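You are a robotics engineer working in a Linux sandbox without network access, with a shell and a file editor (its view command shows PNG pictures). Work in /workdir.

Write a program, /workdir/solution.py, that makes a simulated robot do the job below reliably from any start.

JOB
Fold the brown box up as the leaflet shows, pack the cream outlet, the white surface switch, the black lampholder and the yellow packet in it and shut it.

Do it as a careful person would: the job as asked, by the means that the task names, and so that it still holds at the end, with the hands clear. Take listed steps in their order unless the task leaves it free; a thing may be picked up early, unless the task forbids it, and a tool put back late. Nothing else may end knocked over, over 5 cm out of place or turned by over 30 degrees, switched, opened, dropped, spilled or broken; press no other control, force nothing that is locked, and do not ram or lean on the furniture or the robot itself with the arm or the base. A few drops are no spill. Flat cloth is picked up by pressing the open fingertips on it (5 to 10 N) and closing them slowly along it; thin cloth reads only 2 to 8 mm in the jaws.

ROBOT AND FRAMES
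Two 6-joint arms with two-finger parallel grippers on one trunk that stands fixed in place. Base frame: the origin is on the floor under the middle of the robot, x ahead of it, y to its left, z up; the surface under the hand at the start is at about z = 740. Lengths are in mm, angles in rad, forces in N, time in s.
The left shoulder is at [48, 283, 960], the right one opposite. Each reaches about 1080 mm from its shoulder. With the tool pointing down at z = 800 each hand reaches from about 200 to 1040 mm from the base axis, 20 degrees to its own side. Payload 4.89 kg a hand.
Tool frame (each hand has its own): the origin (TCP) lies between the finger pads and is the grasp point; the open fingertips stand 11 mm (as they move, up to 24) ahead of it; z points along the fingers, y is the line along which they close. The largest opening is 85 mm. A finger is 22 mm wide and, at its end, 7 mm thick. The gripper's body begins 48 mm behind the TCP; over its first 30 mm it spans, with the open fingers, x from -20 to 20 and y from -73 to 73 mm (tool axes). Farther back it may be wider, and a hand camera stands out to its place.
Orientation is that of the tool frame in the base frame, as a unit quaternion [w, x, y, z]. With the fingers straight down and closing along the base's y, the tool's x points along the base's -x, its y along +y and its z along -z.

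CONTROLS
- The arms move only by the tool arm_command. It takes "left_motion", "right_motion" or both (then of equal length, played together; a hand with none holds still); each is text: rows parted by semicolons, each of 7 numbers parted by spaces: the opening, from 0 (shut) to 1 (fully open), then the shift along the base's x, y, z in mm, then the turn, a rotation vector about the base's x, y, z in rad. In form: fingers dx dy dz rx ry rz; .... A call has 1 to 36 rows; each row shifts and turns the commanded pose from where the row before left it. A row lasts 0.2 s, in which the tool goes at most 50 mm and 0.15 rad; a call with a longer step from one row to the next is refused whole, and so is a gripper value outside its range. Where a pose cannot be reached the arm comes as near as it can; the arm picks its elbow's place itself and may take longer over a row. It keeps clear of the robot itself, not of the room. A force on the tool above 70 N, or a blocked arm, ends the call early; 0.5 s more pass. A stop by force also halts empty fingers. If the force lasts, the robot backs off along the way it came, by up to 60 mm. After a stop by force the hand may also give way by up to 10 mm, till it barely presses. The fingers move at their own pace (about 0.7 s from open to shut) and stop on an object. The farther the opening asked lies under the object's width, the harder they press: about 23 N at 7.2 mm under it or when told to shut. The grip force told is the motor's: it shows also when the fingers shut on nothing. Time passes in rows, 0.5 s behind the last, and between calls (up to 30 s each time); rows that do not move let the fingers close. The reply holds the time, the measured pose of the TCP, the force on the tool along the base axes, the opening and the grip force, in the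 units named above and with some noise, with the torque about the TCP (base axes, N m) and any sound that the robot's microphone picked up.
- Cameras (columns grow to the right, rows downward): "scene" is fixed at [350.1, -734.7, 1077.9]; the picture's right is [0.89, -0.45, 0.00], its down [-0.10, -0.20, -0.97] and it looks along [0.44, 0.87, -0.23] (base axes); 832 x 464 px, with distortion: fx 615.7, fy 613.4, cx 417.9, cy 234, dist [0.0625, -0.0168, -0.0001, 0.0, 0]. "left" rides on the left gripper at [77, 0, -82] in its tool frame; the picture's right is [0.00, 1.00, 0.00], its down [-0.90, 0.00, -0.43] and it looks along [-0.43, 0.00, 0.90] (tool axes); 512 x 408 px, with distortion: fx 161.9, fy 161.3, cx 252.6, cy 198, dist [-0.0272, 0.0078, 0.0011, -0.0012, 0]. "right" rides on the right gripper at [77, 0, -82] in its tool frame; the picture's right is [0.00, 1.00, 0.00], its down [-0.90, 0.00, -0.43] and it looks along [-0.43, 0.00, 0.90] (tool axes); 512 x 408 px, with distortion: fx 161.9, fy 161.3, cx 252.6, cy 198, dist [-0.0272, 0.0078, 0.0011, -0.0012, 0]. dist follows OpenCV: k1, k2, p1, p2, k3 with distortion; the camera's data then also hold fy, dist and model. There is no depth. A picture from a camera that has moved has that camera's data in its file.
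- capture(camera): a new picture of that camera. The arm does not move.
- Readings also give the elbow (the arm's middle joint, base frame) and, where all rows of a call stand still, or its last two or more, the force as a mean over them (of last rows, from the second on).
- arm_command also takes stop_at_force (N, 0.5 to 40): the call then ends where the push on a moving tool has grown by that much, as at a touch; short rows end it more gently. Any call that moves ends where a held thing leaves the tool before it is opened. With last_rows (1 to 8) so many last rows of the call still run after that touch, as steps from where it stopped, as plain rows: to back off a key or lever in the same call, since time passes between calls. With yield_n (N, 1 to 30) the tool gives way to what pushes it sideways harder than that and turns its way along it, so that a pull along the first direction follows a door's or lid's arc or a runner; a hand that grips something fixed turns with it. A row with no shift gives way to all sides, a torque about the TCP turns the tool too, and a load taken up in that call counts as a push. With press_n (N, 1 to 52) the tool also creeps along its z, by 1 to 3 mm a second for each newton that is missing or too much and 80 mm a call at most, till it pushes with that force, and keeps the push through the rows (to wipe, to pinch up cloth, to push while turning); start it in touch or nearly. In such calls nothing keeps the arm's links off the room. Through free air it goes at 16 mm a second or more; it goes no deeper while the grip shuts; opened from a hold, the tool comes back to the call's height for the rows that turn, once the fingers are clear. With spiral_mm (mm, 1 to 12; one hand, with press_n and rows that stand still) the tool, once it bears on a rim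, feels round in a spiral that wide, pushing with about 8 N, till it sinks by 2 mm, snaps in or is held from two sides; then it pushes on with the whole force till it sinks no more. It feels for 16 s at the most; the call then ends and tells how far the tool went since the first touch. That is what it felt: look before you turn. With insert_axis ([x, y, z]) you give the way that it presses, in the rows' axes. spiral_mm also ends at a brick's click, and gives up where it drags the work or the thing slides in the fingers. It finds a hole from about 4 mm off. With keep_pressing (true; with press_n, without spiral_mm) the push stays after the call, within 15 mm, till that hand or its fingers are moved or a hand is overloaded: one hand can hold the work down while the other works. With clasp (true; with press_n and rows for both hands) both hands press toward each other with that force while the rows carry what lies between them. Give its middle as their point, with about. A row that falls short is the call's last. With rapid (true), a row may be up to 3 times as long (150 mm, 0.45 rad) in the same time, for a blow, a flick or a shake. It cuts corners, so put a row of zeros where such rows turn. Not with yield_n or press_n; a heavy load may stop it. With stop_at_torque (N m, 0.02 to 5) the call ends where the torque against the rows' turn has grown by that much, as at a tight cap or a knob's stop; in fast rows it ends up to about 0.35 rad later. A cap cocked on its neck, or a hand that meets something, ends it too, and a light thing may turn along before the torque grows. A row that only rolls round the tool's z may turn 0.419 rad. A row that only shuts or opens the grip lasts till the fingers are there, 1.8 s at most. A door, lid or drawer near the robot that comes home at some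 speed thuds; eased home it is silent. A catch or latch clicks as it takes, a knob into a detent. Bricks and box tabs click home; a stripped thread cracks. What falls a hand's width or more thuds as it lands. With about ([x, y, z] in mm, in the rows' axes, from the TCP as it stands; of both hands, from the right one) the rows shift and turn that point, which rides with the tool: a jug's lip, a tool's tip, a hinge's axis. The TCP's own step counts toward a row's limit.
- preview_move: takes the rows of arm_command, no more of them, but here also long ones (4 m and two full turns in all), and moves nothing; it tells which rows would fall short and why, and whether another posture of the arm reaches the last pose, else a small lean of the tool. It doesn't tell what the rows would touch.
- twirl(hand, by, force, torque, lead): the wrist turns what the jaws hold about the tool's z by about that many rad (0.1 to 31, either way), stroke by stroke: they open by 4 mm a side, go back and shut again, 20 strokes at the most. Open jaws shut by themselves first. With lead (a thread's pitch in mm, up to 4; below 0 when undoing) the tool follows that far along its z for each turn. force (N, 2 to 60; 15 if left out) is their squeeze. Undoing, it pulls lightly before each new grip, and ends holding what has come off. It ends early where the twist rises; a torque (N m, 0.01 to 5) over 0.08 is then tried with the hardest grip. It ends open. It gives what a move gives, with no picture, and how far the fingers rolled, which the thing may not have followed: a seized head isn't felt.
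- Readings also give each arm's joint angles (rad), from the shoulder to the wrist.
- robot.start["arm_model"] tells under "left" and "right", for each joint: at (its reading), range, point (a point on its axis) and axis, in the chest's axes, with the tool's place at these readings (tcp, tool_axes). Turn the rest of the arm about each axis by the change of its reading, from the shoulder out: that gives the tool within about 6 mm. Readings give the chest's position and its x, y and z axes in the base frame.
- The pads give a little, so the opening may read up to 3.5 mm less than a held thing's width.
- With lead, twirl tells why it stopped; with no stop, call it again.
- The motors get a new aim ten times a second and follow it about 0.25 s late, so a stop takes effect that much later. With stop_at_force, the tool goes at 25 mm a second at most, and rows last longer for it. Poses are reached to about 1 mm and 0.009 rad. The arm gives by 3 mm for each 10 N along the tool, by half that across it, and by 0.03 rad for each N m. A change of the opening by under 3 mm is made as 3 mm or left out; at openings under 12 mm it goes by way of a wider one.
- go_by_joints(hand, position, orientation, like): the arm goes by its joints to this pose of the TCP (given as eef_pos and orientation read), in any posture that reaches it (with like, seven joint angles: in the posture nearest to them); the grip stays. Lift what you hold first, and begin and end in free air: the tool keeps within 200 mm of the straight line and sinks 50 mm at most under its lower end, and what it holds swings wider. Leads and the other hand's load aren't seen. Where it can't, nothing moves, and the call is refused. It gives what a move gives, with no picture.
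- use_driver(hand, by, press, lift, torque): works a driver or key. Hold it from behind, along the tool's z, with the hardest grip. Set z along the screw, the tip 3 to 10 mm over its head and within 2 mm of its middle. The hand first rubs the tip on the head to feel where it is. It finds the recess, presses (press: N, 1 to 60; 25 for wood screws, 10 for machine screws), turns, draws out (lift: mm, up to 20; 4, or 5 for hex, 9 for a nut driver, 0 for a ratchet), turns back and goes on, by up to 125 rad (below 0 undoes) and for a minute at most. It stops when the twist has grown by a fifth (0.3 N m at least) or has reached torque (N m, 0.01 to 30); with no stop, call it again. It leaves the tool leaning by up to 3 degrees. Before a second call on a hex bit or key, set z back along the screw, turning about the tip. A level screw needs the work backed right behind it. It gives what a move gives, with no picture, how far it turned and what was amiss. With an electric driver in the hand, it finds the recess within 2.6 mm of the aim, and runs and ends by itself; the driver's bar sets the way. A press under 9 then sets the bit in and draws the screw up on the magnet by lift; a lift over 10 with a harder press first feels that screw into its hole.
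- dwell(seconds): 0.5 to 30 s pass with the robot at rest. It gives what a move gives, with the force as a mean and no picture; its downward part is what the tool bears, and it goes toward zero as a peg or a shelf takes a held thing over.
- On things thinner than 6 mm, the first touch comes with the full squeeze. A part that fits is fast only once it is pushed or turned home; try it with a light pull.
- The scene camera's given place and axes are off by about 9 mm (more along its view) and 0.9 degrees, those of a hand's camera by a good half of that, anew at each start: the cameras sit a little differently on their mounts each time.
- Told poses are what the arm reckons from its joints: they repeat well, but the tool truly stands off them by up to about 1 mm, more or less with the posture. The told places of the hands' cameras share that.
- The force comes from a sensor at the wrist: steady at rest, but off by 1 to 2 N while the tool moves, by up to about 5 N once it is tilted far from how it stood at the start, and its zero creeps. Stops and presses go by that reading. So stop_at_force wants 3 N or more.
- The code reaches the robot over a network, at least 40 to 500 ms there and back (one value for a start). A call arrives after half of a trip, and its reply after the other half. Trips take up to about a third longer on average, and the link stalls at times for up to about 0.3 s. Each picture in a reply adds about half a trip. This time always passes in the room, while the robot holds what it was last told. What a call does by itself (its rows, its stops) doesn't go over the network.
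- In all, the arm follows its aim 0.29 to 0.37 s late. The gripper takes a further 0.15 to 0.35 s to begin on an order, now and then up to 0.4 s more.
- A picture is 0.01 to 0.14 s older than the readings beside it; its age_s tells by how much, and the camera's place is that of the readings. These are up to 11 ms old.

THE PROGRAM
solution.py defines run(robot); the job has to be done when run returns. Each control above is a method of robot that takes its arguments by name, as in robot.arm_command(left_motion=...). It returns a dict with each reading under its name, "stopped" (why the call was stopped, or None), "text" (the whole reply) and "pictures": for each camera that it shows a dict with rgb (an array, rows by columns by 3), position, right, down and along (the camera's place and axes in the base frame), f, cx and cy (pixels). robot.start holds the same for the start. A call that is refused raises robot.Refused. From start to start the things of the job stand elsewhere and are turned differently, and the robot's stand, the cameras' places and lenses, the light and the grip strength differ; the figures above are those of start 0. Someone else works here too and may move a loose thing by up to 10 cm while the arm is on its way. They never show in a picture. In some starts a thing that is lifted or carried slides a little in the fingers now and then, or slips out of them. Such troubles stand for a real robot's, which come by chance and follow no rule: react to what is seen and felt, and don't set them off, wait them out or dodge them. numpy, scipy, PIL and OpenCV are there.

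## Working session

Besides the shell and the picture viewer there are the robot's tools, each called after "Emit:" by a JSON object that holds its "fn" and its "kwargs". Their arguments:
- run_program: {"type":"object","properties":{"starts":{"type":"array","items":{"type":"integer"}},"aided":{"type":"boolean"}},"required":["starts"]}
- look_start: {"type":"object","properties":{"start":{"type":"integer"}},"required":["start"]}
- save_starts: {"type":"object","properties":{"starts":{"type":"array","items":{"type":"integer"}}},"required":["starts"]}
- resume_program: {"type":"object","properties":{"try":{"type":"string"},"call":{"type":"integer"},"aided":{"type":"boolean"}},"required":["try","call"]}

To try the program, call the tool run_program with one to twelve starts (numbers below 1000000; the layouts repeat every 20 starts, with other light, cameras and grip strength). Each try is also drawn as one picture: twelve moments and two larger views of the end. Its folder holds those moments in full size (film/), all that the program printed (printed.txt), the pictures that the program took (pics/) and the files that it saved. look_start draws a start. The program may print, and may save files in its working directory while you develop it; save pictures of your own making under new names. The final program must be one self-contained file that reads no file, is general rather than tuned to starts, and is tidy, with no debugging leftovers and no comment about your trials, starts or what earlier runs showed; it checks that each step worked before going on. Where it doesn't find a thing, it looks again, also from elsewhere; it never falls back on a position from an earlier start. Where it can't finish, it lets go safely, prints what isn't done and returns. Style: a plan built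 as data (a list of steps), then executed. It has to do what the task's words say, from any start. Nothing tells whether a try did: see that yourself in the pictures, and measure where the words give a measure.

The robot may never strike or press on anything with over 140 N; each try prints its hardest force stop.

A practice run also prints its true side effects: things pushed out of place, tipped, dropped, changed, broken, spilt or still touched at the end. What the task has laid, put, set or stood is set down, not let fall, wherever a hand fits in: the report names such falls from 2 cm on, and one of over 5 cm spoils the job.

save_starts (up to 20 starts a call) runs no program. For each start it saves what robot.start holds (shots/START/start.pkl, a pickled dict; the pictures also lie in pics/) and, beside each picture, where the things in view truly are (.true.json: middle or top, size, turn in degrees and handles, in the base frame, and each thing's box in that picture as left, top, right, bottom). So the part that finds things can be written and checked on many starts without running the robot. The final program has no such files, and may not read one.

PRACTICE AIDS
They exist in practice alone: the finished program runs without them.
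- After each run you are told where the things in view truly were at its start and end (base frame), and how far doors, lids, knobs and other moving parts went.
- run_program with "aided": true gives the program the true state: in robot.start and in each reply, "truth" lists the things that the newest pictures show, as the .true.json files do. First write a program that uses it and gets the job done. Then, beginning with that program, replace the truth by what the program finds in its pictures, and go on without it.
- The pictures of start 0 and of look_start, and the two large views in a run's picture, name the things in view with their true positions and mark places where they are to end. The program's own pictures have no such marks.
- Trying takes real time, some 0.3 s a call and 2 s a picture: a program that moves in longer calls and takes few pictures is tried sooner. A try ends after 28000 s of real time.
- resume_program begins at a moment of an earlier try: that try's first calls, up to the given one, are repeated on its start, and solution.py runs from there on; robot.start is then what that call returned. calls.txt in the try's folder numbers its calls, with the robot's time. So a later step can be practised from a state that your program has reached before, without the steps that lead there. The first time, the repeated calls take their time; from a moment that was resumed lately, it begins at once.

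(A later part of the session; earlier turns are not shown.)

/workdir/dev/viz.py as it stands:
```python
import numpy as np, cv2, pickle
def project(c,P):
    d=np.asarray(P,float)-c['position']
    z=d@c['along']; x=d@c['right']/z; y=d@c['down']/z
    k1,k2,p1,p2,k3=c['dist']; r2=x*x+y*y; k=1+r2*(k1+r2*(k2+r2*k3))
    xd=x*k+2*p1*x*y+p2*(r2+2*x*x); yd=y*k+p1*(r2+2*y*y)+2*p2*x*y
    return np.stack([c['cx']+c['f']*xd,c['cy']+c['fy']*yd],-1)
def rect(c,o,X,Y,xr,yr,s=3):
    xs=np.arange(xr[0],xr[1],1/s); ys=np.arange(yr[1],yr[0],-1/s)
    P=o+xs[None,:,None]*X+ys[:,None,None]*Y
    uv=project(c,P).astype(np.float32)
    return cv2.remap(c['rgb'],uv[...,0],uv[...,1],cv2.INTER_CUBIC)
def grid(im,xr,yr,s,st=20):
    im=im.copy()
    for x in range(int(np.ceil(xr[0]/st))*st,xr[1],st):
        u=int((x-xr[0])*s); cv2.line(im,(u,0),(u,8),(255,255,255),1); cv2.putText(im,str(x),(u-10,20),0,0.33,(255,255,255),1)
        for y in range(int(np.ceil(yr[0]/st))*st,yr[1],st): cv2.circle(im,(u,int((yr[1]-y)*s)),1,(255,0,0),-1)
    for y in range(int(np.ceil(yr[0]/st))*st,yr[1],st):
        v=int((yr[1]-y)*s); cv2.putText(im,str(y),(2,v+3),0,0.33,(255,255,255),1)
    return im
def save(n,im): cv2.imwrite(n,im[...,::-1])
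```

Emit:
{"fn": "run_program", "kwargs": {"starts": [0]}}

```text
start 0: the program ran to its end; ended at 71 s after 51 calls; force stops 0; side effects: none; picture: runs/003_start0/film.png
truly, at the start (base frame, mm): brown box middle [719.0, 238.0, 741.0], turned -98.0 degrees; cream outlet middle [730.0, -35.0, 765.0], turned -90.0 degrees; brown box inside top [721.0, 238.0, 743.0], turned -98.0 degrees; white surface switch middle [730.0, -127.0, 763.0], turned -90.0 degrees; black lampholder middle [625.0, -35.0, 766.0], turned -90.0 degrees; yellow packet middle [625.0, -127.0, 761.0], turned -90.0 degrees; small black board middle [680.0, -80.0, 745.0], turned -90.0 degrees; brown box inner wall middle [559.0, 262.0, 741.0], turned to -0.0 degrees (shut 90.0, open 0.0); card box leaflet middle [946.0, -180.0, 873.0], turned -88.0 degrees; brown box wall top middle [586.0, 258.0, 741.0], turned to -0.0 degrees (shut 90.0, open 0.0); brown box front wall middle [614.0, 254.0, 741.0], turned to -0.0 degrees (shut 90.0, open 0.0); brown box right front ear middle [596.0, 139.0, 741.0], turned to -0.0 degrees (shut 90.0, open 0.0); brown box left front ear middle [630.0, 368.0, 741.0], turned to -0.0 degrees (shut 90.0, open 0.0); white face plate middle [790.0, -495.0, 757.0], turned -90.0 degrees; brown box right side middle [702.0, 123.0, 741.0], turned to 0.0 degrees (shut 90.0, open 0.0); brown box left side middle [736.0, 353.0, 741.0], turned to 0.0 degrees (shut 90.0, open 0.0)
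truly, at the end (base frame, mm): brown box middle [719.0, 238.0, 741.0], turned -98.0 degrees; cream outlet middle [730.0, -35.0, 765.0], turned -90.0 degrees; brown box inside top [721.0, 238.0, 743.0], turned -98.0 degrees; white surface switch middle [730.0, -127.0, 763.0], turned -90.0 degrees; black lampholder middle [625.0, -35.0, 766.0], turned -90.0 degrees; yellow packet middle [625.0, -127.0, 761.0], turned -90.0 degrees; brown box front wall middle [614.0, 254.0, 741.0], turned to -0.0 degrees (shut 90.0, open 0.0); brown box wall top middle [586.0, 258.0, 741.0], turned to -0.0 degrees (shut 90.0, open 0.0); brown box inner wall middle [559.0, 262.0, 741.0], turned to -0.0 degrees (shut 90.0, open 0.0); brown box right front ear middle [596.0, 139.0, 741.0], turned to -0.0 degrees (shut 90.0, open 0.0); small black board middle [680.0, -80.0, 745.0], turned -90.0 degrees; brown box left front ear middle [630.0, 368.0, 741.0], turned to -0.0 degrees (shut 90.0, open 0.0); brown box right side middle [702.0, 123.0, 741.0], turned to 0.0 degrees (shut 90.0, open 0.0); brown box left side middle [736.0, 353.0, 741.0], turned to 0.0 degrees (shut 90.0, open 0.0); white face plate middle [790.0, -495.0, 757.0], turned -90.0 degrees; brown box back wall middle [824.0, 222.0, 741.0], turned to -0.0 degrees (shut 90.0, open 0.0)
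truly, parts that move: brown box inner wall turns from 90 (shut) to 0 (open) degrees: -0 at the start, -0 to -0 on the way, -0 at the end; brown box wall top turns from 90 (shut) to 0 (open) degrees: -0 at the start, -0 to -0 on the way, -0 at the end; brown box front wall turns from 90 (shut) to 0 (open) degrees: -0 at the start, -0 to -0 on the way, -0 at the end; brown box right front ear turns from 90 (shut) to 0 (open) degrees: -0 at the start, -0 to -0 on the way, -0 at the end; brown box left front ear turns from 90 (shut) to 0 (open) degrees: -0 at the start, -0 to -0 on the way, -0 at the end; brown box right side turns from 90 (shut) to 0 (open) degrees: 0 at the start, 0 to 0 on the way, 0 at the end; brown box left side turns from 90 (shut) to 0 (open) degrees: 0 at the start, 0 to 0 on the way, 0 at the end; brown box back wall turns from 90 (shut) to 0 (open) degrees: -0 at the start, -0 to -0 on the way, -0 at the end
1 85.2 [ 500.2 -429.9  990.4]
0.5 42.5 [ 500.3 -430.   990.4]
0 0.0 [ 500.1 -429.9  989.4]
stopped stopped in row 16 (right hand): the force on the tool changed by as much as was asked; the commanded pose now lies on the row's line, as far along as the tool got
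0 0.0 [ 559.6 -299.2  764. ] [0.6 0.1 0.9]
stopped stopped in row 15 (right hand): the force on the tool changed by as much as was asked; the commanded pose now lies on the row's line, as far along as the tool got
0.3 25.9 [ 560.2 -300.4  763.9] [0.4 0.  0.4]
stopped stopped in row 17 (right hand): the force on the tool changed by as much as was asked; the commanded pose now lies on the row's line, as far along as the tool got
0.6 50.9 [ 559.5 -299.7  760.7] [0.  0.1 0.4]
stopped stopped in row 22 (right hand): the force on the tool changed by as much as was asked; the commanded pose now lies on the row's line, as far along as the tool got
1 85.2 [ 560.3 -300.1  750.9] [0.2 0.1 0.6]
```

```bash
cd /workdir; python3 -c "
import sys; sys.path.insert(0,'dev')
from viz import *
L=lambda n:pickle.load(open('runs/003_start0/'+n+'.pkl','rb'))
ims=[]
for n,ax in [(10,63.4),(5,63.4),(0,63.4),(1,-26.6)]:
    c=L('grip%d'%n)['pictures']['scene']; st=L('st%d'%n); p=np.array(st['right_eef_pos'])
    X=np.array([np.cos(np.radians(-26.6)),np.sin(np.radians(-26.6)),0])
    w=(-80,80) if n!=1 else (-120,60)
    ims.append(grid(rect(c,p,X,np.array([0,0,1.]),w,(-40,200),2.5),w,(-40,200),2.5))
save('my/grip.png',np.hstack(ims))
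a=np.radians(-8.4); X=np.array([np.cos(a),np.sin(a),0]); Y=np.array([-X[1],X[0],0]); c=np.array([719,238,743.])
save('my/blank.png',grid(rect(L('blank10')['pictures']['left'],c,X,Y,(60,380),(-165,165),2.5),(60,380),(-165,165),2.5))
"
```

```text
(no output)
```

View /workdir/my/grip.png

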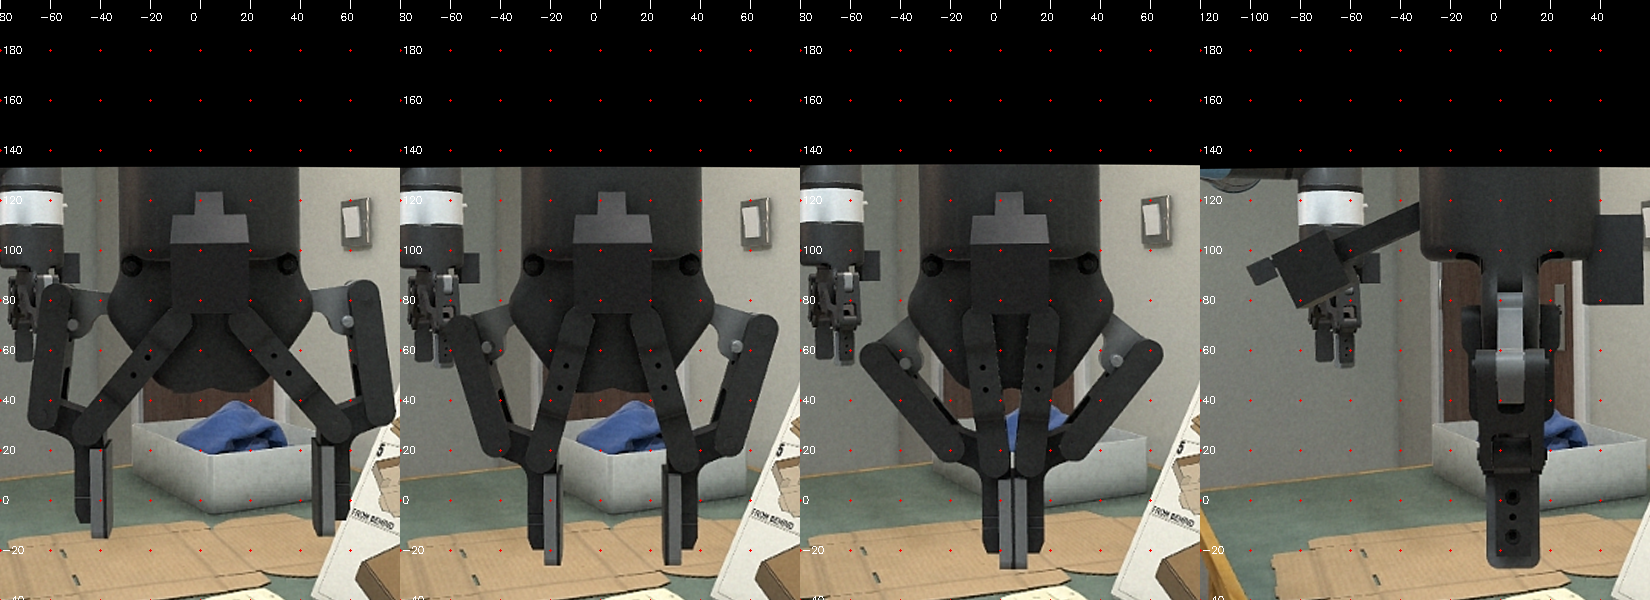

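View /workdir/my/blank.png

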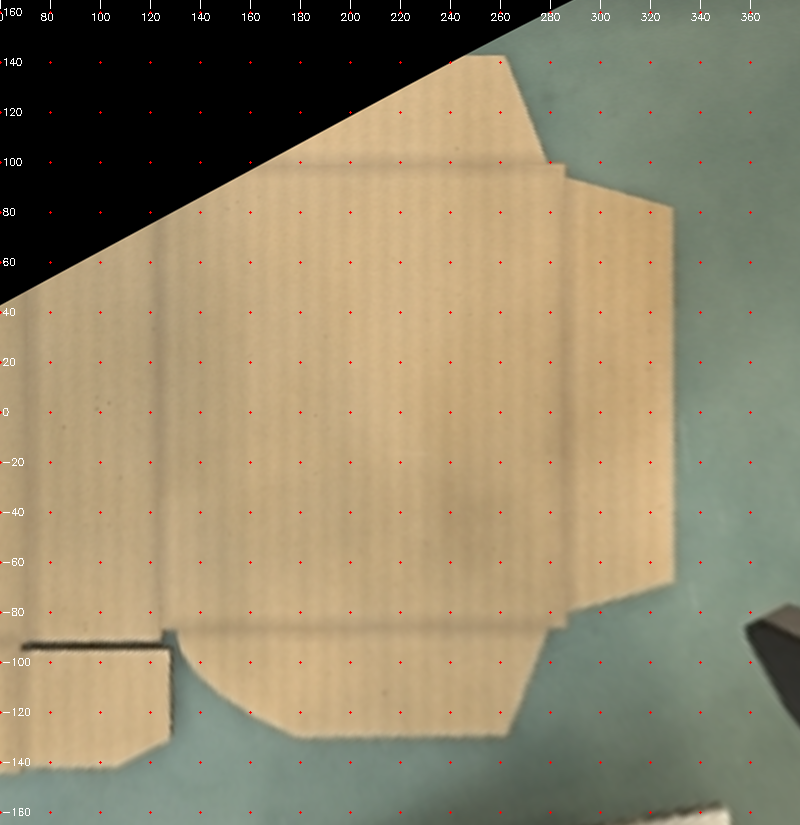

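```bash
cd /workdir; cat > dev/fit0.py <<'EOF'
import sys; sys.path.insert(0,'dev')
from viz import *
from scipy.spatial.transform import Rotation as Rot
from scipy.optimize import least_squares
from scipy.ndimage import map_coordinates, gaussian_filter
np.set_printoptions(precision=2,suppress=True,linewidth=200)
C=[pickle.load(open('runs/003_start0/blank%d.pkl'%i,'rb'))['pictures']['left'] for i in range(11)]
half=np.array([(-186,0),(-186,33),(-189,35),(-189,66),(-186,68),(-186,86),(-137.5,89.5),(-131,89.5),(-131,94),(-137,94),(-137,129),(-117,139.5),(-79,139.5),(-79,141),(79,141),(79,139.5),(115,139.5),(134,129),(134,94),(130.5,93),(130.5,87.5),(137,87.5),(140,99),(152,112),(168,122),(185,128),(261,128),(277,87.5),(283.5,87.5),(283.5,82),(324,70),(324,0)],float)
def corr(c,e):
    A=np.array([c['right'],c['down'],c['along']]).T
    A2=A@Rot.from_rotvec(e[3:6]*0.01).as_matrix()
    d=dict(c); d['position']=c['position']+A@e[:3]; d['right'],d['down'],d['along']=A2.T
    return d
def W(P,b):
    a=b[2]*0.01; return np.c_[b[0]+P[:,0]*np.cos(a)-P[:,1]*np.sin(a),b[1]+P[:,0]*np.sin(a)+P[:,1]*np.cos(a),np.full(len(P),742.4)]
def samples(h):
    S=[]
    for sg in(1,-1):
        for i in range(len(h)-1):
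            L=np.linalg.norm(h[i+1]-h[i])
            if L<12: continue
            for t in np.arange(4,L-3.9,4)/L: S.append((i,t,sg))
    return np.array(S)
S=samples(half); I=S[:,0].astype(int)
def pts(h):
    P=h[I]*(1-S[:,1:2])+h[I+1]*S[:,1:2]; T=h[I+1]-h[I]; T/=np.linalg.norm(T,axis=1)[:,None]; N=np.c_[-T[:,1],T[:,0]]
    m=np.c_[np.ones(len(P)),S[:,2]]; return P*m,N*m
F=[]
for c in C:
    im=c['rgb'].astype(float); F.append((gaussian_filter(im[...,0],0.5),im.max(2)))
x=np.r_[0,0,12,0,0,0,719,238,np.radians(-8.4)*100]; off=np.zeros(len(half)*2)
for it,rng in enumerate([10,7,4,3,3,3,3]):
    h=half+off.reshape(-1,2); P,N=pts(h); obs=[]
    ts=np.arange(-rng-3,rng+3.01,0.25)
    for c,(f,mx) in zip(C,F):
        cc=corr(c,x[:6]); Q=(P[:,None]+N[:,None]*ts[None,:,None])
        uv=project(cc,W(Q.reshape(-1,2),x[6:9])).reshape(len(P),-1,2)
        ok=(uv[...,0].min(1)>3)&(uv[...,0].max(1)<508)&(uv[...,1].min(1)>3)&(uv[...,1].max(1)<235)
        v=map_coordinates(f,[uv[...,1],uv[...,0]],order=1); m=map_coordinates(mx,[uv[...,1],uv[...,0]],order=1)
        g=v[:,:-8]-v[:,8:]; k=g.argmax(1); ok&=(g.max(1)>15)&(m.min(1)>70)
        uvk=uv[np.arange(len(P)),k+4]
        obs.append((np.where(ok)[0],uvk[ok]))
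    def res(z):
        o=z[9:] if it>2 else off
        h=half+o.reshape(-1,2); P,N=pts(h); r=[]
        for c,(ix,uvk) in zip(C,obs):
            cc=corr(c,z[:6]); u=project(cc,W(P[ix],z[6:9])); u2=project(cc,W(P[ix]+np.c_[-N[ix,1],N[ix,0]],z[6:9])); t=u2-u; t/=np.linalg.norm(t,axis=1)[:,None]
            r.append((uvk-u)[:,0]*t[:,1]-(uvk-u)[:,1]*t[:,0])
        return np.r_[np.concatenate(r),o*0.1,(z[6]-719)*3]
    s=least_squares(res,np.r_[x,off] if it>2 else x,loss='soft_l1',f_scale=0.4); x=s.x[:9]
    if it>2: off=s.x[9:]
    print(it,x,np.median(abs(s.fun)),len(s.fun))
print(np.round(half+off.reshape(-1,2),1).tolist())
pickle.dump(x,open('my/x0.pkl','wb'))
a=x[8]*.01; X=np.array([np.cos(a),np.sin(a),0]); Y=np.array([-X[1],X[0],0]); o=np.array([x[6],x[7],742.4])
ims=[rect(corr(C[i],x),o,X,Y,r,(-150,150),3) for i,r in[(1,(-200,-60)),(2,(-60,50)),(3,(50,170)),(4,(170,250)),(10,(250,335))]]
save('my/blank.png',grid(np.hstack(ims),(-200,335),(-150,150),3,10 if 0 else 20))
EOF
python3 dev/fit0.py
```

```text
0 [ -0.62   0.28  13.79  -0.31   0.45   0.55 720.29 238.54 -14.61] 0.27399541495629554 1455
1 [ -0.63   0.3   13.79  -0.3    0.46   0.54 720.3  238.53 -14.61] 0.2720624266815858 1457
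2 [ -0.69   0.26  13.77  -0.3    0.48   0.55 720.28 238.53 -14.6 ] 0.27502036029925697 1483
3 [ -0.54  -0.83  13.96  -0.56   0.44   0.56 719.01 238.77 -14.6 ] 0.18697441174064372 1485
4 [ -0.53  -0.87  13.95  -0.58   0.43   0.55 719.01 238.76 -14.6 ] 0.19032847134855366 1482
5 [ -0.54  -0.86  13.96  -0.57   0.43   0.55 719.01 238.76 -14.59] 0.19549410983327403 1483
6 [ -0.54  -0.86  13.95  -0.58   0.43   0.56 719.01 238.76 -14.6 ] 0.18946122988938874 1484
[[-184.1, -0.0], [-184.3, 33.0], [-187.1, 35.0], [-187.1, 66.0], [-184.2, 68.0], [-184.3, 85.8], [-137.5, 88.6], [-131.0, 89.5], [-131.0, 94.0], [-137.8, 94.0], [-138.1, 128.5], [-117.6, 138.7], [-79.0, 138.3], [-78.7, 140.1], [79.2, 140.3], [79.1, 138.2], [114.8, 138.7], [134.9, 128.6], [135.0, 94.0], [130.5, 93.0], [130.5, 87.5], [137.0, 87.5], [140.7, 98.4], [151.0, 109.9], [168.5, 120.9], [182.8, 128.0], [261.7, 128.0], [277.6, 87.8], [283.5, 87.5], [283.6, 82.4], [324.8, 70.6], [324.8, 0.1]]
```

View /workdir/my/blank.png

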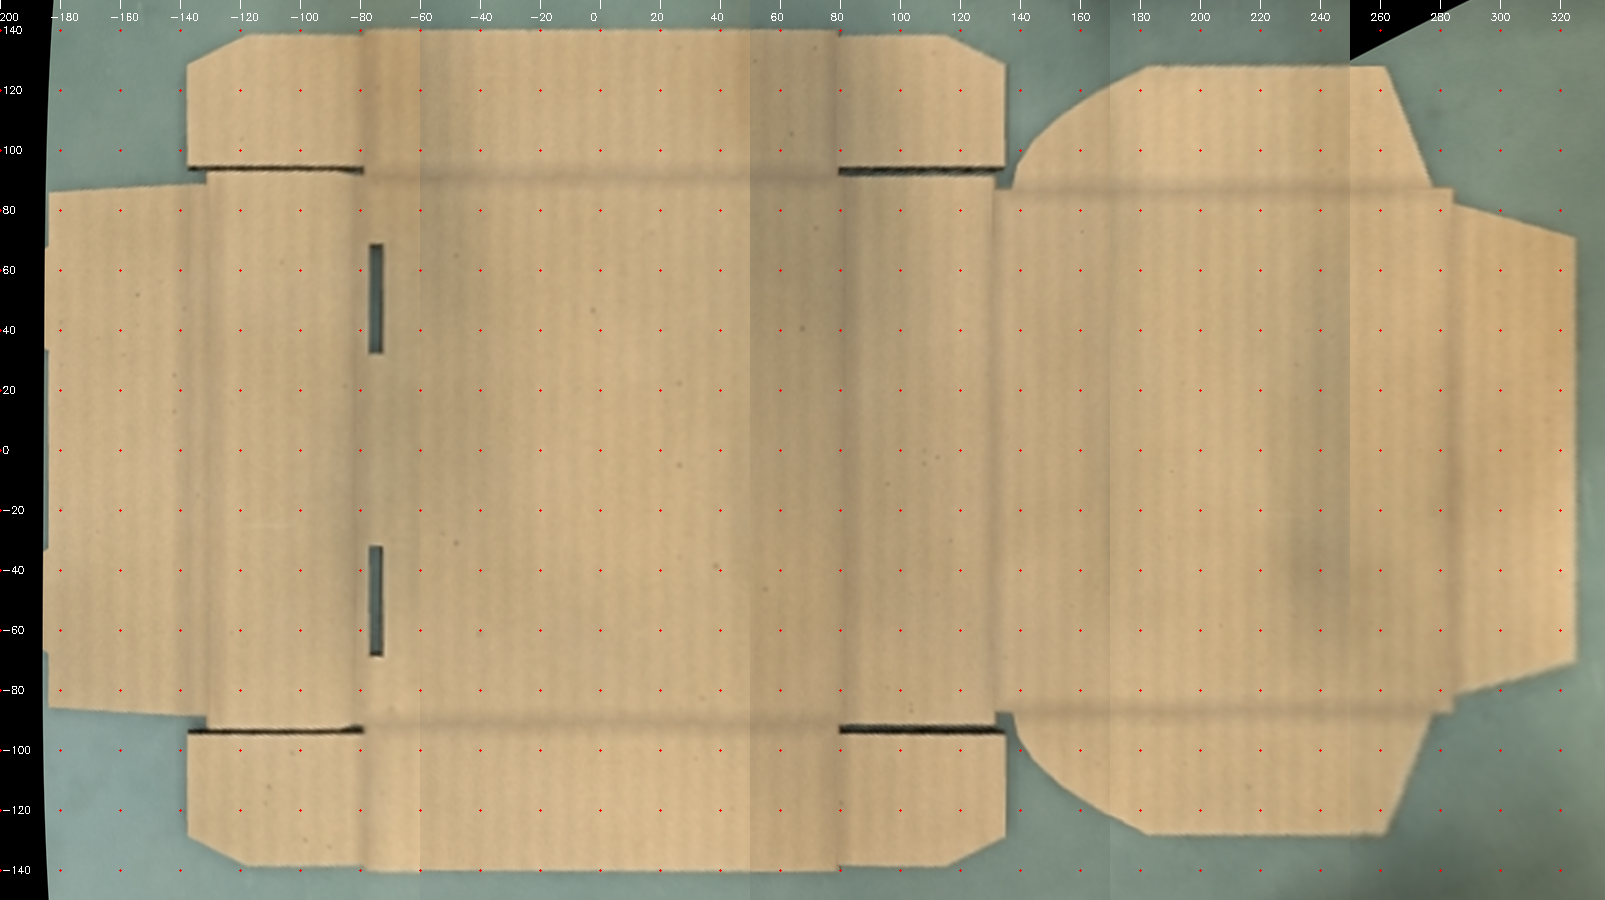

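```bash
cd /workdir
cat > dev/lib0.py <<'EOF'
import numpy as np, time, json, pickle
from scipy.spatial.transform import Rotation as Rot, Slerp
np.set_printoptions(precision=1, suppress=True, linewidth=200)
def quat2R(q): return Rot.from_quat([q[1],q[2],q[3],q[0]]).as_matrix()
def R2quat(R):
    q=Rot.from_matrix(R).as_quat(); return [float(q[3]),float(q[0]),float(q[1]),float(q[2])]
def rot(axis,deg):
    a=np.array(axis,float); return Rot.from_rotvec(a/np.linalg.norm(a)*np.radians(deg)).as_matrix()
rx=lambda d:rot([1,0,0],d); ry=lambda d:rot([0,1,0],d); rz=lambda d:rot([0,0,1],d)
DOWN=np.diag([-1.,1.,-1.])
H=('left','right')
def tipz(g): return float(np.interp(g*85,[0,13,26,42,51,68,85],[24,24.3,23.8,22.2,20.7,16.8,10.9]))
class Bot:
    def __init__(s,robot):
        s.r=robot; s.last=robot.start; s.T={}
        s.g={h:(0 if s.last[h+'_grasp_force']>5 else min(1,s.last[h+'_grip_width']/85)) for h in H}
        s.c={}; s.sync(); s.o=np.array([719,238.8,740.]); s.B=rz(-8.36); s.note(s.last)
    def note(s,r):
        for t in r.get('truth',[]): s.T[t['name']]=t
    def sync(s,hs=H):
        for h in hs: s.c[h]=(s.p(h),s.R(h))
    def p(s,h): return np.array(s.last[h+'_eef_pos'],float)
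    def R(s,h): return quat2R(s.last[h+'_orientation'])
    def f(s,h): return s.B.T@np.array(s.last[h+'_ft_force'],float)
    def tip(s,h): return s.B.T@(s.p(h)+s.R(h)[:,2]*tipz(s.g[h])-s.o)
    def pose(s,tip,R,g):
        Rw=s.B@R; return (s.o+s.B@np.array(tip,float)-Rw[:,2]*tipz(g),Rw,g)
    def move(s,left=None,right=None,step=45,turn=0.14,hold=0,**kw):
        P={h:(w if isinstance(w,list) else [w]) for h,w in zip(H,(left,right)) if w is not None}
        m=max(len(w) for w in P.values()); rows={h:[] for h in P}
        for i in range(m):
            D={}; n=1
            for h,w in P.items():
                p,R,g=w[min(i,len(w)-1)]; p0,R0=s.c[h]
                D[h]=(p-p0,Rot.from_matrix(R@R0.T).as_rotvec(),g); s.c[h]=(p,R); s.g[h]=g
                n=int(max(n,np.ceil(np.linalg.norm(D[h][0])/step),np.ceil(np.linalg.norm(D[h][1])/turn)))
            for h,(d,rv,g) in D.items(): rows[h]+=[' '.join('%.5f'%v for v in [g,*(d/n),*(rv/n)])]*n
        for h in P: rows[h]+=['%.4f 0 0 0 0 0 0'%s.g[h]]*hold
        N=len(rows[h])
        for k in range(0,N,36):
            s.last=s.r.arm_command(**{h+'_motion':';'.join(rows[h][k:k+36]) for h in P},**kw); s.note(s.last)
            if s.last['stopped']:
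                if 'as was asked' not in s.last['stopped']: print('STOP',s.last['stopped'][:200])
                s.sync(P); break
        t=s.last['text']
        for l in t.split('\n'):
            if not l.startswith(('time_s','left_','right_','chest','left joints','right joints','stopped')): print('  >',l[:200])
        return s.last
    def dwell(s,t=0.5):
        s.last=s.r.dwell(seconds=t); s.note(s.last)
    def cap(s,c,name=None):
        r=s.r.capture(camera=c); s.note(r)
        if name: pickle.dump(r,open(name+'.pkl','wb'))
        return r
    def ang(s,*names): return ' '.join('%s=%s'%(n,s.T.get('brown box '+n,{}).get('now')) for n in names)
    def box(s): t=s.T['brown box']; return '%s yaw %s tilt %s'%(s.B.T@(np.array(t['centre'])-s.o),t['yaw'],t['tilt'])
    def say(s,h,*names): print('%.1f'%s.last['time_s'],h[0],s.tip(h),s.f(h),s.ang(*names),s.box())
EOF
cat > dev/e1.py <<'EOF'
def run(robot):
    b=Bot(robot)
    RL=rx(-20)@DOWN
    b.move(left=[b.pose([0,60,100],RL,0)],right=[b.pose([0,-150,100],rz(90)@DOWN,0)])
    b.move(left=b.pose([0,60,10],RL,0))
    b.move(left=b.pose([0,60,-5],RL,0),step=2,stop_at_force=5); b.say('left')
    z=b.tip('left')[2]
    b.move(left=b.pose([0,60,z-5],RL,0),hold=2); b.say('left')
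    RR=rz(90)@DOWN
    b.move(right=b.pose([0,-156,8],RR,0))
    b.move(right=b.pose([0,-156,-5],RR,0),step=2,stop_at_force=4); b.say('right'); b.say('left')
    z=b.tip('right')[2]+0.3
    for y in (-153,-151.5,-150.5):
        b.move(right=b.pose([0,y,z],RR,0),hold=2); b.say('right','right side')
    b.cap('right')
    for a in (2,5,10,20,30,45):
        r=np.radians(a)
        b.move(right=b.pose([0,-91.4-11-48*np.cos(r),z+48*np.sin(r)],RR,0),step=2,hold=2); b.say('right','right side')
    b.cap('scene'); b.say('right','right side')
EOF
cat dev/lib0.py dev/e1.py > solution.py
```

```text
(no output)
```

Emit:
{"fn": "run_program", "kwargs": {"starts": [0], "aided": true}}

```text
start 0: the program ran to its end; ended at 26 s after 17 calls; force stops 0; side effects: set box is still touched; picture: runs/004_start0/film.png
truly, at the start (base frame, mm): brown box middle [719.0, 238.0, 741.0], turned -98.0 degrees; cream outlet middle [730.0, -35.0, 765.0], turned -90.0 degrees; brown box inside top [721.0, 238.0, 743.0], turned -98.0 degrees; white surface switch middle [730.0, -127.0, 763.0], turned -90.0 degrees; black lampholder middle [625.0, -35.0, 766.0], turned -90.0 degrees; yellow packet middle [625.0, -127.0, 761.0], turned -90.0 degrees; small black board middle [680.0, -80.0, 745.0], turned -90.0 degrees; brown box inner wall middle [559.0, 262.0, 741.0], turned to -0.0 degrees (shut 90.0, open 0.0); card box leaflet middle [946.0, -180.0, 873.0], turned -88.0 degrees; brown box wall top middle [586.0, 258.0, 741.0], turned to -0.0 degrees (shut 90.0, open 0.0); brown box front wall middle [614.0, 254.0, 741.0], turned to -0.0 degrees (shut 90.0, open 0.0); brown box right front ear middle [596.0, 139.0, 741.0], turned to -0.0 degrees (shut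 90.0, open 0.0); brown box left front ear middle [630.0, 368.0, 741.0], turned to -0.0 degrees (shut 90.0, open 0.0); white face plate middle [790.0, -495.0, 757.0], turned -90.0 degrees; brown box right side middle [702.0, 123.0, 741.0], turned to 0.0 degrees (shut 90.0, open 0.0); brown box left side middle [736.0, 353.0, 741.0], turned to 0.0 degrees (shut 90.0, open 0.0)
truly, at the end (base frame, mm): brown box middle [719.0, 240.0, 741.0], turned -99.0 degrees; cream outlet middle [730.0, -35.0, 765.0], turned -90.0 degrees; brown box inside top [721.0, 240.0, 743.0], turned -99.0 degrees; white surface switch middle [730.0, -127.0, 763.0], turned -90.0 degrees; black lampholder middle [625.0, -35.0, 766.0], turned -90.0 degrees; yellow packet middle [625.0, -127.0, 761.0], turned -90.0 degrees; brown box left side middle [737.0, 355.0, 742.0], turned to 0.0 degrees (shut 90.0, open 0.0); brown box right side middle [702.0, 125.0, 742.0], turned to 0.8 degrees (shut 90.0, open 0.0); brown box left front ear middle [630.0, 371.0, 742.0], turned to 0.0 degrees (shut 90.0, open 0.0); brown box left back ear middle [841.0, 339.0, 742.0], turned to 0.0 degrees (shut 90.0, open 0.0); brown box right back ear middle [807.0, 110.0, 742.0], turned to 0.0 degrees (shut 90.0, open 0.0); brown box right front ear middle [596.0, 141.0, 742.0], turned to 0.0 degrees (shut 90.0, open 0.0); brown box front wall middle [614.0, 256.0, 742.0], turned to 0.0 degrees (shut 90.0, open 0.0); brown box back wall middle [824.0, 224.0, 741.0], turned to 0.0 degrees (shut 90.0, open 0.0); brown box wall top middle [587.0, 260.0, 742.0], turned to -0.0 degrees (shut 90.0, open 0.0); brown box inner wall middle [560.0, 264.0, 742.0], turned to -0.0 degrees (shut 90.0, open 0.0)
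truly, parts that move: brown box inner wall turns from 90 (shut) to 0 (open) degrees: -0 at the start, -0 to -0 on the way, -0 at the end; brown box wall top turns from 90 (shut) to 0 (open) degrees: -0 at the start, -0 to -0 on the way, -0 at the end; brown box front wall turns from 90 (shut) to 0 (open) degrees: -0 at the start, -0 to -0 on the way, 0 at the end; brown box right front ear turns from 90 (shut) to 0 (open) degrees: -0 at the start, -0 to -0 on the way, 0 at the end; brown box left front ear turns from 90 (shut) to 0 (open) degrees: -0 at the start, -0 to -0 on the way, 0 at the end; brown box right side turns from 90 (shut) to 0 (open) degrees: 0 at the start, 0 to 0.8 on the way, 0.8 at the end; brown box left side turns from 90 (shut) to 0 (open) degrees: 0 at the start, 0 to 0 on the way, 0 at the end; brown box right back ear turns from 90 (shut) to 0 (open) degrees: 0 at the start, 0 to 0 on the way, 0 at the end
5.9 l [-0.4 60.1  4.2] [-0.3 -0.2  1.2]  [ 0.1 -0.8  1. ] yaw -99.0 tilt 0
7.2 l [-0.7 60.   3.7] [-2.7 -0.4  9.9]  [ 0.1 -0.8  1. ] yaw -99.0 tilt 0
10.5 r [  -0.7 -156.    -0.2] [-0.3  0.4  0.8]  [ 0.1 -0.8  1. ] yaw -99.0 tilt 0
10.5 l [-0.5 60.1  4.1] [ 0.2 -0.1  2. ]  [ 0.1 -0.8  1. ] yaw -99.0 tilt 0
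11.8 r [   0.5 -152.4   -0.2] [-0.2 -0.2  0.1] right side=0.0 [ 0.1 -0.8  1. ] yaw -99.0 tilt 0
13.2 r [   0.3 -151.5    0.1] [ 0.8 -2.5  0.7] right side=-0.0 [-0.   0.2  1. ] yaw -99.0 tilt 0
14.5 r [   0.7 -150.5    0.5] [-0.2 -2.2  0.7] right side=-0.0 [-0.2  1.2  1. ] yaw -99.0 tilt 0
15.9 r [   0.6 -150.3    1.4] [-0.2 -1.1  0.7] right side=0.7 [-0.2  1.2  1. ] yaw -99.0 tilt 0
17.4 r [   0.  -149.7    4.4] [ 0.   0.  -0.1] right side=0.8 [-0.2  1.2  1. ] yaw -99.0 tilt 0
19.2 r [   0.3 -148.8    8.8] [ 0.  -0.1 -0.2] right side=0.8 [-0.2  1.2  1. ] yaw -99.0 tilt 0
21.3 r [   0.9 -147.    16.5] [ 0.4  0.3 -0.3] right side=0.8 [-0.2  1.2  1. ] yaw -99.0 tilt 0
23.4 r [   0.9 -143.7   24.2] [-0.  -0.4 -0.1] right side=0.8 [-0.2  1.2  1. ] yaw -99.0 tilt 0
26.0 r [   1.1 -136.1   34. ] [ 0.1 -0.7 -0.7] right side=0.8 [-0.2  1.2  1. ] yaw -99.0 tilt 0
26.0 r [   1.1 -136.1   34. ] [ 0.1 -0.7 -0.7] right side=0.8 [-0.2  1.2  1. ] yaw -99.0 tilt 0
```

```bash
cd /workdir; cat > dev/e1.py <<'EOF'
def run(robot):
    b=Bot(robot)
    RL=rx(-20)@DOWN
    RL=rx(-20)@rz(90)@DOWN
    RR=rz(90)@DOWN
    b.move(left=[b.pose([0,60,100],RL,0)],right=[b.pose([0,-150,100],RR,0)])
    b.move(left=b.pose([0,60,12],RL,0))
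    b.move(left=b.pose([0,60,-5],RL,0),step=2,stop_at_force=5); b.say('left')
    z=b.tip('left')[2]
    b.move(left=b.pose([0,60,z-6],RL,0),hold=2); b.say('left')
    for i in range(2): b.move(left=(*b.c['left'],0),hold=2); b.say('left')
    b.dwell(1); b.say('left')
    b.move(left=(*b.c['left'],0),hold=5,press_n=25,keep_pressing=True); b.say('left')
    b.move(right=b.pose([0,-156,8],RR,0)); b.say('left')
    b.move(right=b.pose([0,-156,-5],RR,0),step=2,stop_at_force=4); b.say('right'); b.say('left')
    z=b.tip('right')[2]+0.4
    b.move(right=b.pose([0,-140,z],RR,0),step=1,stop_at_force=4); b.say('right','right side')
    y=b.tip('right')[1]
    b.move(right=b.pose([0,y+1,z],RR,0),hold=2); b.say('right','right side')
    b.cap('right')
    for a in (2,5,10,20,30,45):
        r=np.radians(a)
        b.move(right=b.pose([0,y+1.2+48*(1-np.cos(r)),z+48*np.sin(r)],RR,0),step=2,hold=2); b.say('right','right side')
    b.cap('scene'); b.say('left','right side')
EOF
cat dev/lib0.py dev/e1.py > solution.py
```

```text
(no output)
```

Emit:
{"fn": "run_program", "kwargs": {"starts": [0], "aided": true}}

```text
start 0: the program ran to its end; ended at 31 s after 20 calls; force stops 0; side effects: set box is still touched; picture: runs/005_start0/film.png
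truly, at the start (base frame, mm): brown box middle [719.0, 238.0, 741.0], turned -98.0 degrees; cream outlet middle [730.0, -35.0, 765.0], turned -90.0 degrees; brown box inside top [721.0, 238.0, 743.0], turned -98.0 degrees; white surface switch middle [730.0, -127.0, 763.0], turned -90.0 degrees; black lampholder middle [625.0, -35.0, 766.0], turned -90.0 degrees; yellow packet middle [625.0, -127.0, 761.0], turned -90.0 degrees; small black board middle [680.0, -80.0, 745.0], turned -90.0 degrees; brown box inner wall middle [559.0, 262.0, 741.0], turned to -0.0 degrees (shut 90.0, open 0.0); card box leaflet middle [946.0, -180.0, 873.0], turned -88.0 degrees; brown box wall top middle [586.0, 258.0, 741.0], turned to -0.0 degrees (shut 90.0, open 0.0); brown box front wall middle [614.0, 254.0, 741.0], turned to -0.0 degrees (shut 90.0, open 0.0); brown box right front ear middle [596.0, 139.0, 741.0], turned to -0.0 degrees (shut 90.0, open 0.0); brown box left front ear middle [630.0, 368.0, 741.0], turned to -0.0 degrees (shut 90.0, open 0.0); white face plate middle [790.0, -495.0, 757.0], turned -90.0 degrees; brown box right side middle [702.0, 123.0, 741.0], turned to 0.0 degrees (shut 90.0, open 0.0); brown box left side middle [736.0, 353.0, 741.0], turned to 0.0 degrees (shut 90.0, open 0.0)
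truly, at the end (base frame, mm): brown box middle [720.0, 237.0, 741.0], turned -99.0 degrees; cream outlet middle [730.0, -35.0, 765.0], turned -90.0 degrees; brown box inside top [722.0, 237.0, 743.0], turned -99.0 degrees; white surface switch middle [730.0, -127.0, 763.0], turned -90.0 degrees; black lampholder middle [625.0, -35.0, 766.0], turned -90.0 degrees; yellow packet middle [625.0, -127.0, 761.0], turned -90.0 degrees; brown box left side middle [737.0, 352.0, 741.0], turned to 0.0 degrees (shut 90.0, open 0.0); brown box right side middle [703.0, 123.0, 742.0], turned to 0.7 degrees (shut 90.0, open 0.0); brown box left back ear middle [842.0, 336.0, 741.0], turned to 0.0 degrees (shut 90.0, open 0.0); brown box left front ear middle [631.0, 368.0, 742.0], turned to -0.0 degrees (shut 90.0, open 0.0); brown box right back ear middle [807.0, 107.0, 742.0], turned to 0.0 degrees (shut 90.0, open 0.0); brown box right front ear middle [597.0, 139.0, 742.0], turned to -0.0 degrees (shut 90.0, open 0.0); brown box front wall middle [615.0, 253.0, 742.0], turned to 0.0 degrees (shut 90.0, open 0.0); brown box back wall middle [825.0, 222.0, 741.0], turned to 0.0 degrees (shut 90.0, open 0.0); brown box wall top middle [587.0, 257.0, 742.0], turned to -0.0 degrees (shut 90.0, open 0.0); brown box inner wall middle [560.0, 261.0, 742.0], turned to -0.0 degrees (shut 90.0, open 0.0)
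truly, parts that move: brown box inner wall turns from 90 (shut) to 0 (open) degrees: -0 at the start, -0 to -0 on the way, -0 at the end; brown box wall top turns from 90 (shut) to 0 (open) degrees: -0 at the start, -0 to -0 on the way, -0 at the end; brown box front wall turns from 90 (shut) to 0 (open) degrees: -0 at the start, -0 to -0 on the way, 0 at the end; brown box right front ear turns from 90 (shut) to 0 (open) degrees: -0 at the start, -0 to -0 on the way, -0 at the end; brown box left front ear turns from 90 (shut) to 0 (open) degrees: -0 at the start, -0 to -0 on the way, -0 at the end; brown box right side turns from 90 (shut) to 0 (open) degrees: 0 at the start, 0 to 2.9 on the way, 0.7 at the end; brown box left side turns from 90 (shut) to 0 (open) degrees: 0 at the start, 0 to 0 on the way, 0 at the end; brown box right back ear turns from 90 (shut) to 0 (open) degrees: 0 at the start, 0 to 0 on the way, 0 at the end
5.8 l [-0.5 60.   6.7] [-0.1 -0.1  0.6]  [ 0.1 -0.8  1. ] yaw -99.0 tilt 0
7.2 l [-0.4 60.   6.5] [-3.5 -0.6 13. ]  [ 0.1 -0.8  1. ] yaw -99.0 tilt 0
8.5 l [-0.4 60.   6.5] [-3.5 -0.8 13. ]  [ 0.1 -0.8  1. ] yaw -99.0 tilt 0
9.8 l [-0.3 60.   6.5] [-3.3 -0.6 13.1]  [ 0.1 -0.8  1. ] yaw -99.0 tilt 0
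11.4 l [-0.3 60.   6.5] [-3.1 -0.7 13.1]  [ 0.1 -0.8  1. ] yaw -99.0 tilt 0
13.3 l [-0.2 60.1  6.2] [-8.9  3.  27.5]  [ 0.1 -0.8  1. ] yaw -99.0 tilt 0
14.7 l [-0.1 60.   6.2] [-8.5  3.1 25.8]  [ 0.1 -0.8  1. ] yaw -99.0 tilt 0
16.8 r [  -0.9 -155.6   -0.1] [1.1 0.2 1.6]  [ 0.1 -0.8  1. ] yaw -99.0 tilt 0
16.8 l [-0.  60.   6.2] [-7.6  3.  25.4]  [ 0.1 -0.8  1. ] yaw -99.0 tilt 0
18.4 r [  -1.1 -152.3    0. ] [ 0.8 -0.2  2. ] right side=0.0 [ 0.1 -0.8  1. ] yaw -99.0 tilt 0
19.8 r [  -0.7 -152.3    0.1] [-1.3 -3.   1.3] right side=-0.0 [ 0.1 -0.8  1. ] yaw -99.0 tilt 0
21.2 r [  -0.3 -152.7    0.5] [-1.3 -3.1  0.4] right side=0.4 [ 1.1 -0.6  1. ] yaw -99.0 tilt 0
22.8 r [  -0.1 -152.6    2.8] [-0.  -3.9 -0.8] right side=2.9 [ 1.1 -0.6  1. ] yaw -98.0 tilt 0
24.5 r [   0.2 -150.5    8.5] [-0.   0.2 -0.1] right side=0.7 [ 1.1 -0.6  1. ] yaw -98.0 tilt 0
26.6 r [   0.4 -149.    16.6] [-0.1  0.1 -0.3] right side=0.7 [ 1.1 -0.6  1. ] yaw -98.0 tilt 0
28.8 r [   0.2 -145.3   23.8] [ 0.2 -0.3 -0.3] right side=0.7 [ 1.1 -0.6  1. ] yaw -99.0 tilt 0
31.3 r [   0.9 -137.6   33.8] [ 0.  -0.7  0.1] right side=0.7 [ 1.3 -1.6  1. ] yaw -99.0 tilt 0
31.3 l [ 0.6 59.6  6.3] [-5.8  2.7 24.8] right side=0.7 [ 1.3 -1.6  1. ] yaw -99.0 tilt 0
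```

```bash
cd /workdir; cat > dev/e1.py <<'EOF'
def run(robot):
    b=Bot(robot)
    RL=rx(-20)@rz(90)@DOWN
    RR=rz(90)@DOWN
    b.move(left=[b.pose([0,60,100],RL,0)],right=[b.pose([0,-150,100],RR,0)])
    b.move(left=b.pose([0,60,12],RL,0))
    b.move(left=b.pose([0,60,-5],RL,0),step=2,stop_at_force=5)
    b.move(left=(*b.c['left'],0),hold=5,press_n=25,keep_pressing=True); b.say('left')
    b.move(right=b.pose([0,-156,8],RR,0))
    b.move(right=b.pose([0,-156,-5],RR,0),step=2,stop_at_force=4); b.say('right')
    z=b.tip('right')[2]
    b.move(right=b.pose([0,-140,z],RR,0),step=1,stop_at_force=4); b.say('right','right side')
    y=b.tip('right')[1]
    b.move(right=b.pose([0,y+2.5,z],RR,0),hold=2); b.say('right','right side')
    b.cap('right')
    for a in (2,4,6,8,11,15,20,30,45):
        r=np.radians(a)
        b.move(right=b.pose([0,y+2.5+48*(1-np.cos(r)),z+48*np.sin(r)],RR,0),step=3); b.say('right','right side')
    b.cap('scene'); b.say('left','right side')
EOF
cat dev/lib0.py dev/e1.py > solution.py
```

```text
(no output)
```

Emit:
{"fn": "run_program", "kwargs": {"starts": [0], "aided": true}}

```text
start 0: the program ran to its end; ended at 24 s after 19 calls; force stops 0; side effects: set box is still touched; picture: runs/006_start0/film.png
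truly, at the start (base frame, mm): brown box middle [719.0, 238.0, 741.0], turned -98.0 degrees; cream outlet middle [730.0, -35.0, 765.0], turned -90.0 degrees; brown box inside top [721.0, 238.0, 743.0], turned -98.0 degrees; white surface switch middle [730.0, -127.0, 763.0], turned -90.0 degrees; black lampholder middle [625.0, -35.0, 766.0], turned -90.0 degrees; yellow packet middle [625.0, -127.0, 761.0], turned -90.0 degrees; small black board middle [680.0, -80.0, 745.0], turned -90.0 degrees; brown box inner wall middle [559.0, 262.0, 741.0], turned to -0.0 degrees (shut 90.0, open 0.0); card box leaflet middle [946.0, -180.0, 873.0], turned -88.0 degrees; brown box wall top middle [586.0, 258.0, 741.0], turned to -0.0 degrees (shut 90.0, open 0.0); brown box front wall middle [614.0, 254.0, 741.0], turned to -0.0 degrees (shut 90.0, open 0.0); brown box right front ear middle [596.0, 139.0, 741.0], turned to -0.0 degrees (shut 90.0, open 0.0); brown box left front ear middle [630.0, 368.0, 741.0], turned to -0.0 degrees (shut 90.0, open 0.0); white face plate middle [790.0, -495.0, 757.0], turned -90.0 degrees; brown box right side middle [702.0, 123.0, 741.0], turned to 0.0 degrees (shut 90.0, open 0.0); brown box left side middle [736.0, 353.0, 741.0], turned to 0.0 degrees (shut 90.0, open 0.0)
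truly, at the end (base frame, mm): brown box middle [720.0, 237.0, 741.0], turned -98.0 degrees; cream outlet middle [730.0, -35.0, 765.0], turned -90.0 degrees; brown box inside top [722.0, 237.0, 743.0], turned -98.0 degrees; white surface switch middle [730.0, -127.0, 763.0], turned -90.0 degrees; black lampholder middle [625.0, -35.0, 766.0], turned -90.0 degrees; yellow packet middle [625.0, -127.0, 761.0], turned -90.0 degrees; brown box left side middle [737.0, 352.0, 742.0], turned to 0.0 degrees (shut 90.0, open 0.0); brown box right side middle [703.0, 122.0, 742.0], turned to 0.1 degrees (shut 90.0, open 0.0); brown box left back ear middle [842.0, 336.0, 742.0], turned to 0.0 degrees (shut 90.0, open 0.0); brown box left front ear middle [631.0, 368.0, 742.0], turned to 0.0 degrees (shut 90.0, open 0.0); brown box right front ear middle [596.0, 138.0, 742.0], turned to 0.0 degrees (shut 90.0, open 0.0); brown box right back ear middle [807.0, 107.0, 742.0], turned to 0.0 degrees (shut 90.0, open 0.0); brown box front wall middle [615.0, 253.0, 742.0], turned to 0.0 degrees (shut 90.0, open 0.0); brown box back wall middle [825.0, 221.0, 741.0], turned to 0.0 degrees (shut 90.0, open 0.0); brown box wall top middle [587.0, 257.0, 742.0], turned to -0.0 degrees (shut 90.0, open 0.0); brown box inner wall middle [560.0, 261.0, 742.0], turned to -0.0 degrees (shut 90.0, open 0.0)
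truly, parts that move: brown box inner wall turns from 90 (shut) to 0 (open) degrees: -0 at the start, -0 to -0 on the way, -0 at the end; brown box wall top turns from 90 (shut) to 0 (open) degrees: -0 at the start, -0 to -0 on the way, -0 at the end; brown box front wall turns from 90 (shut) to 0 (open) degrees: -0 at the start, -0 to -0 on the way, 0 at the end; brown box right front ear turns from 90 (shut) to 0 (open) degrees: -0 at the start, -0 to -0 on the way, 0 at the end; brown box left front ear turns from 90 (shut) to 0 (open) degrees: -0 at the start, -0 to -0 on the way, 0 at the end; brown box right side turns from 90 (shut) to 0 (open) degrees: 0 at the start, 0 to 10.6 on the way, 0.1 at the end; brown box left side turns from 90 (shut) to 0 (open) degrees: 0 at the start, 0 to 0 on the way, 0 at the end; brown box right back ear turns from 90 (shut) to 0 (open) degrees: 0 at the start, 0 to 0 on the way, 0 at the end
7.8 l [-0.3 59.8  6.2] [-6.6  5.8 22.2]  [ 0.1 -0.8  1. ] yaw -99.0 tilt 0
11.2 r [  -1.  -155.7   -0.3] [-0.9  0.7  2.8]  [ 0.3 -1.8  1. ] yaw -99.0 tilt 0
12.9 r [  -0.8 -153.1    0. ] [ 1.2 -0.4  2.3] right side=0.0 [ 0.3 -1.8  1. ] yaw -99.0 tilt 0
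14.2 r [  -0.8 -153.     0.1] [-1.4 -7.5  4.3] right side=-0.0 [ 0.3 -1.8  1. ] yaw -99.0 tilt 0
15.3 r [  -0.8 -153.1    0.2] [-1.1 -6.7  0.3] right side=0.0 [ 0.3 -1.8  1. ] yaw -99.0 tilt 0
16.2 r [  -0.7 -153.     1. ] [-0.8 -7.  -0.2] right side=1.0 [ 0.3 -1.8  1. ] yaw -99.0 tilt 0
17.1 r [  -0.6 -152.7    2.6] [-0.9 -6.6 -1. ] right side=2.9 [ 1.3 -1.6  1. ] yaw -99.0 tilt 0
18.1 r [  -0.4 -153.     3.9] [-1.4 -6.6 -1.6] right side=4.7 [ 1.3 -1.6  1. ] yaw -99.0 tilt 0
19.0 r [  -0.5 -152.7    6.3] [-1.4 -6.2 -2.5] right side=7.5 [ 1.3 -1.6  1. ] yaw -98.0 tilt 0
20.1 r [   0.  -152.3    9.5] [-0.8 -7.5 -2.2] right side=10.6 [ 1.3 -1.6  2. ] yaw -98.0 tilt 0
21.3 r [  -0.2 -147.7   15.7] [ 0.2 -0.2 -0.2] right side=0.1 [ 1.3 -1.6  1. ] yaw -98.0 tilt 0
22.6 r [   0.4 -144.2   23.7] [ 0.1 -0.8  0. ] right side=0.1 [ 1.3 -1.6  1. ] yaw -98.0 tilt 0
24.3 r [  -0.3 -136.2   33.5] [ 0.1  0.1 -0.3] right side=0.1 [ 1.3 -1.6  1. ] yaw -98.0 tilt 0
24.3 l [ 0.4 59.2  6.3] [-4.1  6.6 23.7] right side=0.1 [ 1.3 -1.6  1. ] yaw -98.0 tilt 0
```

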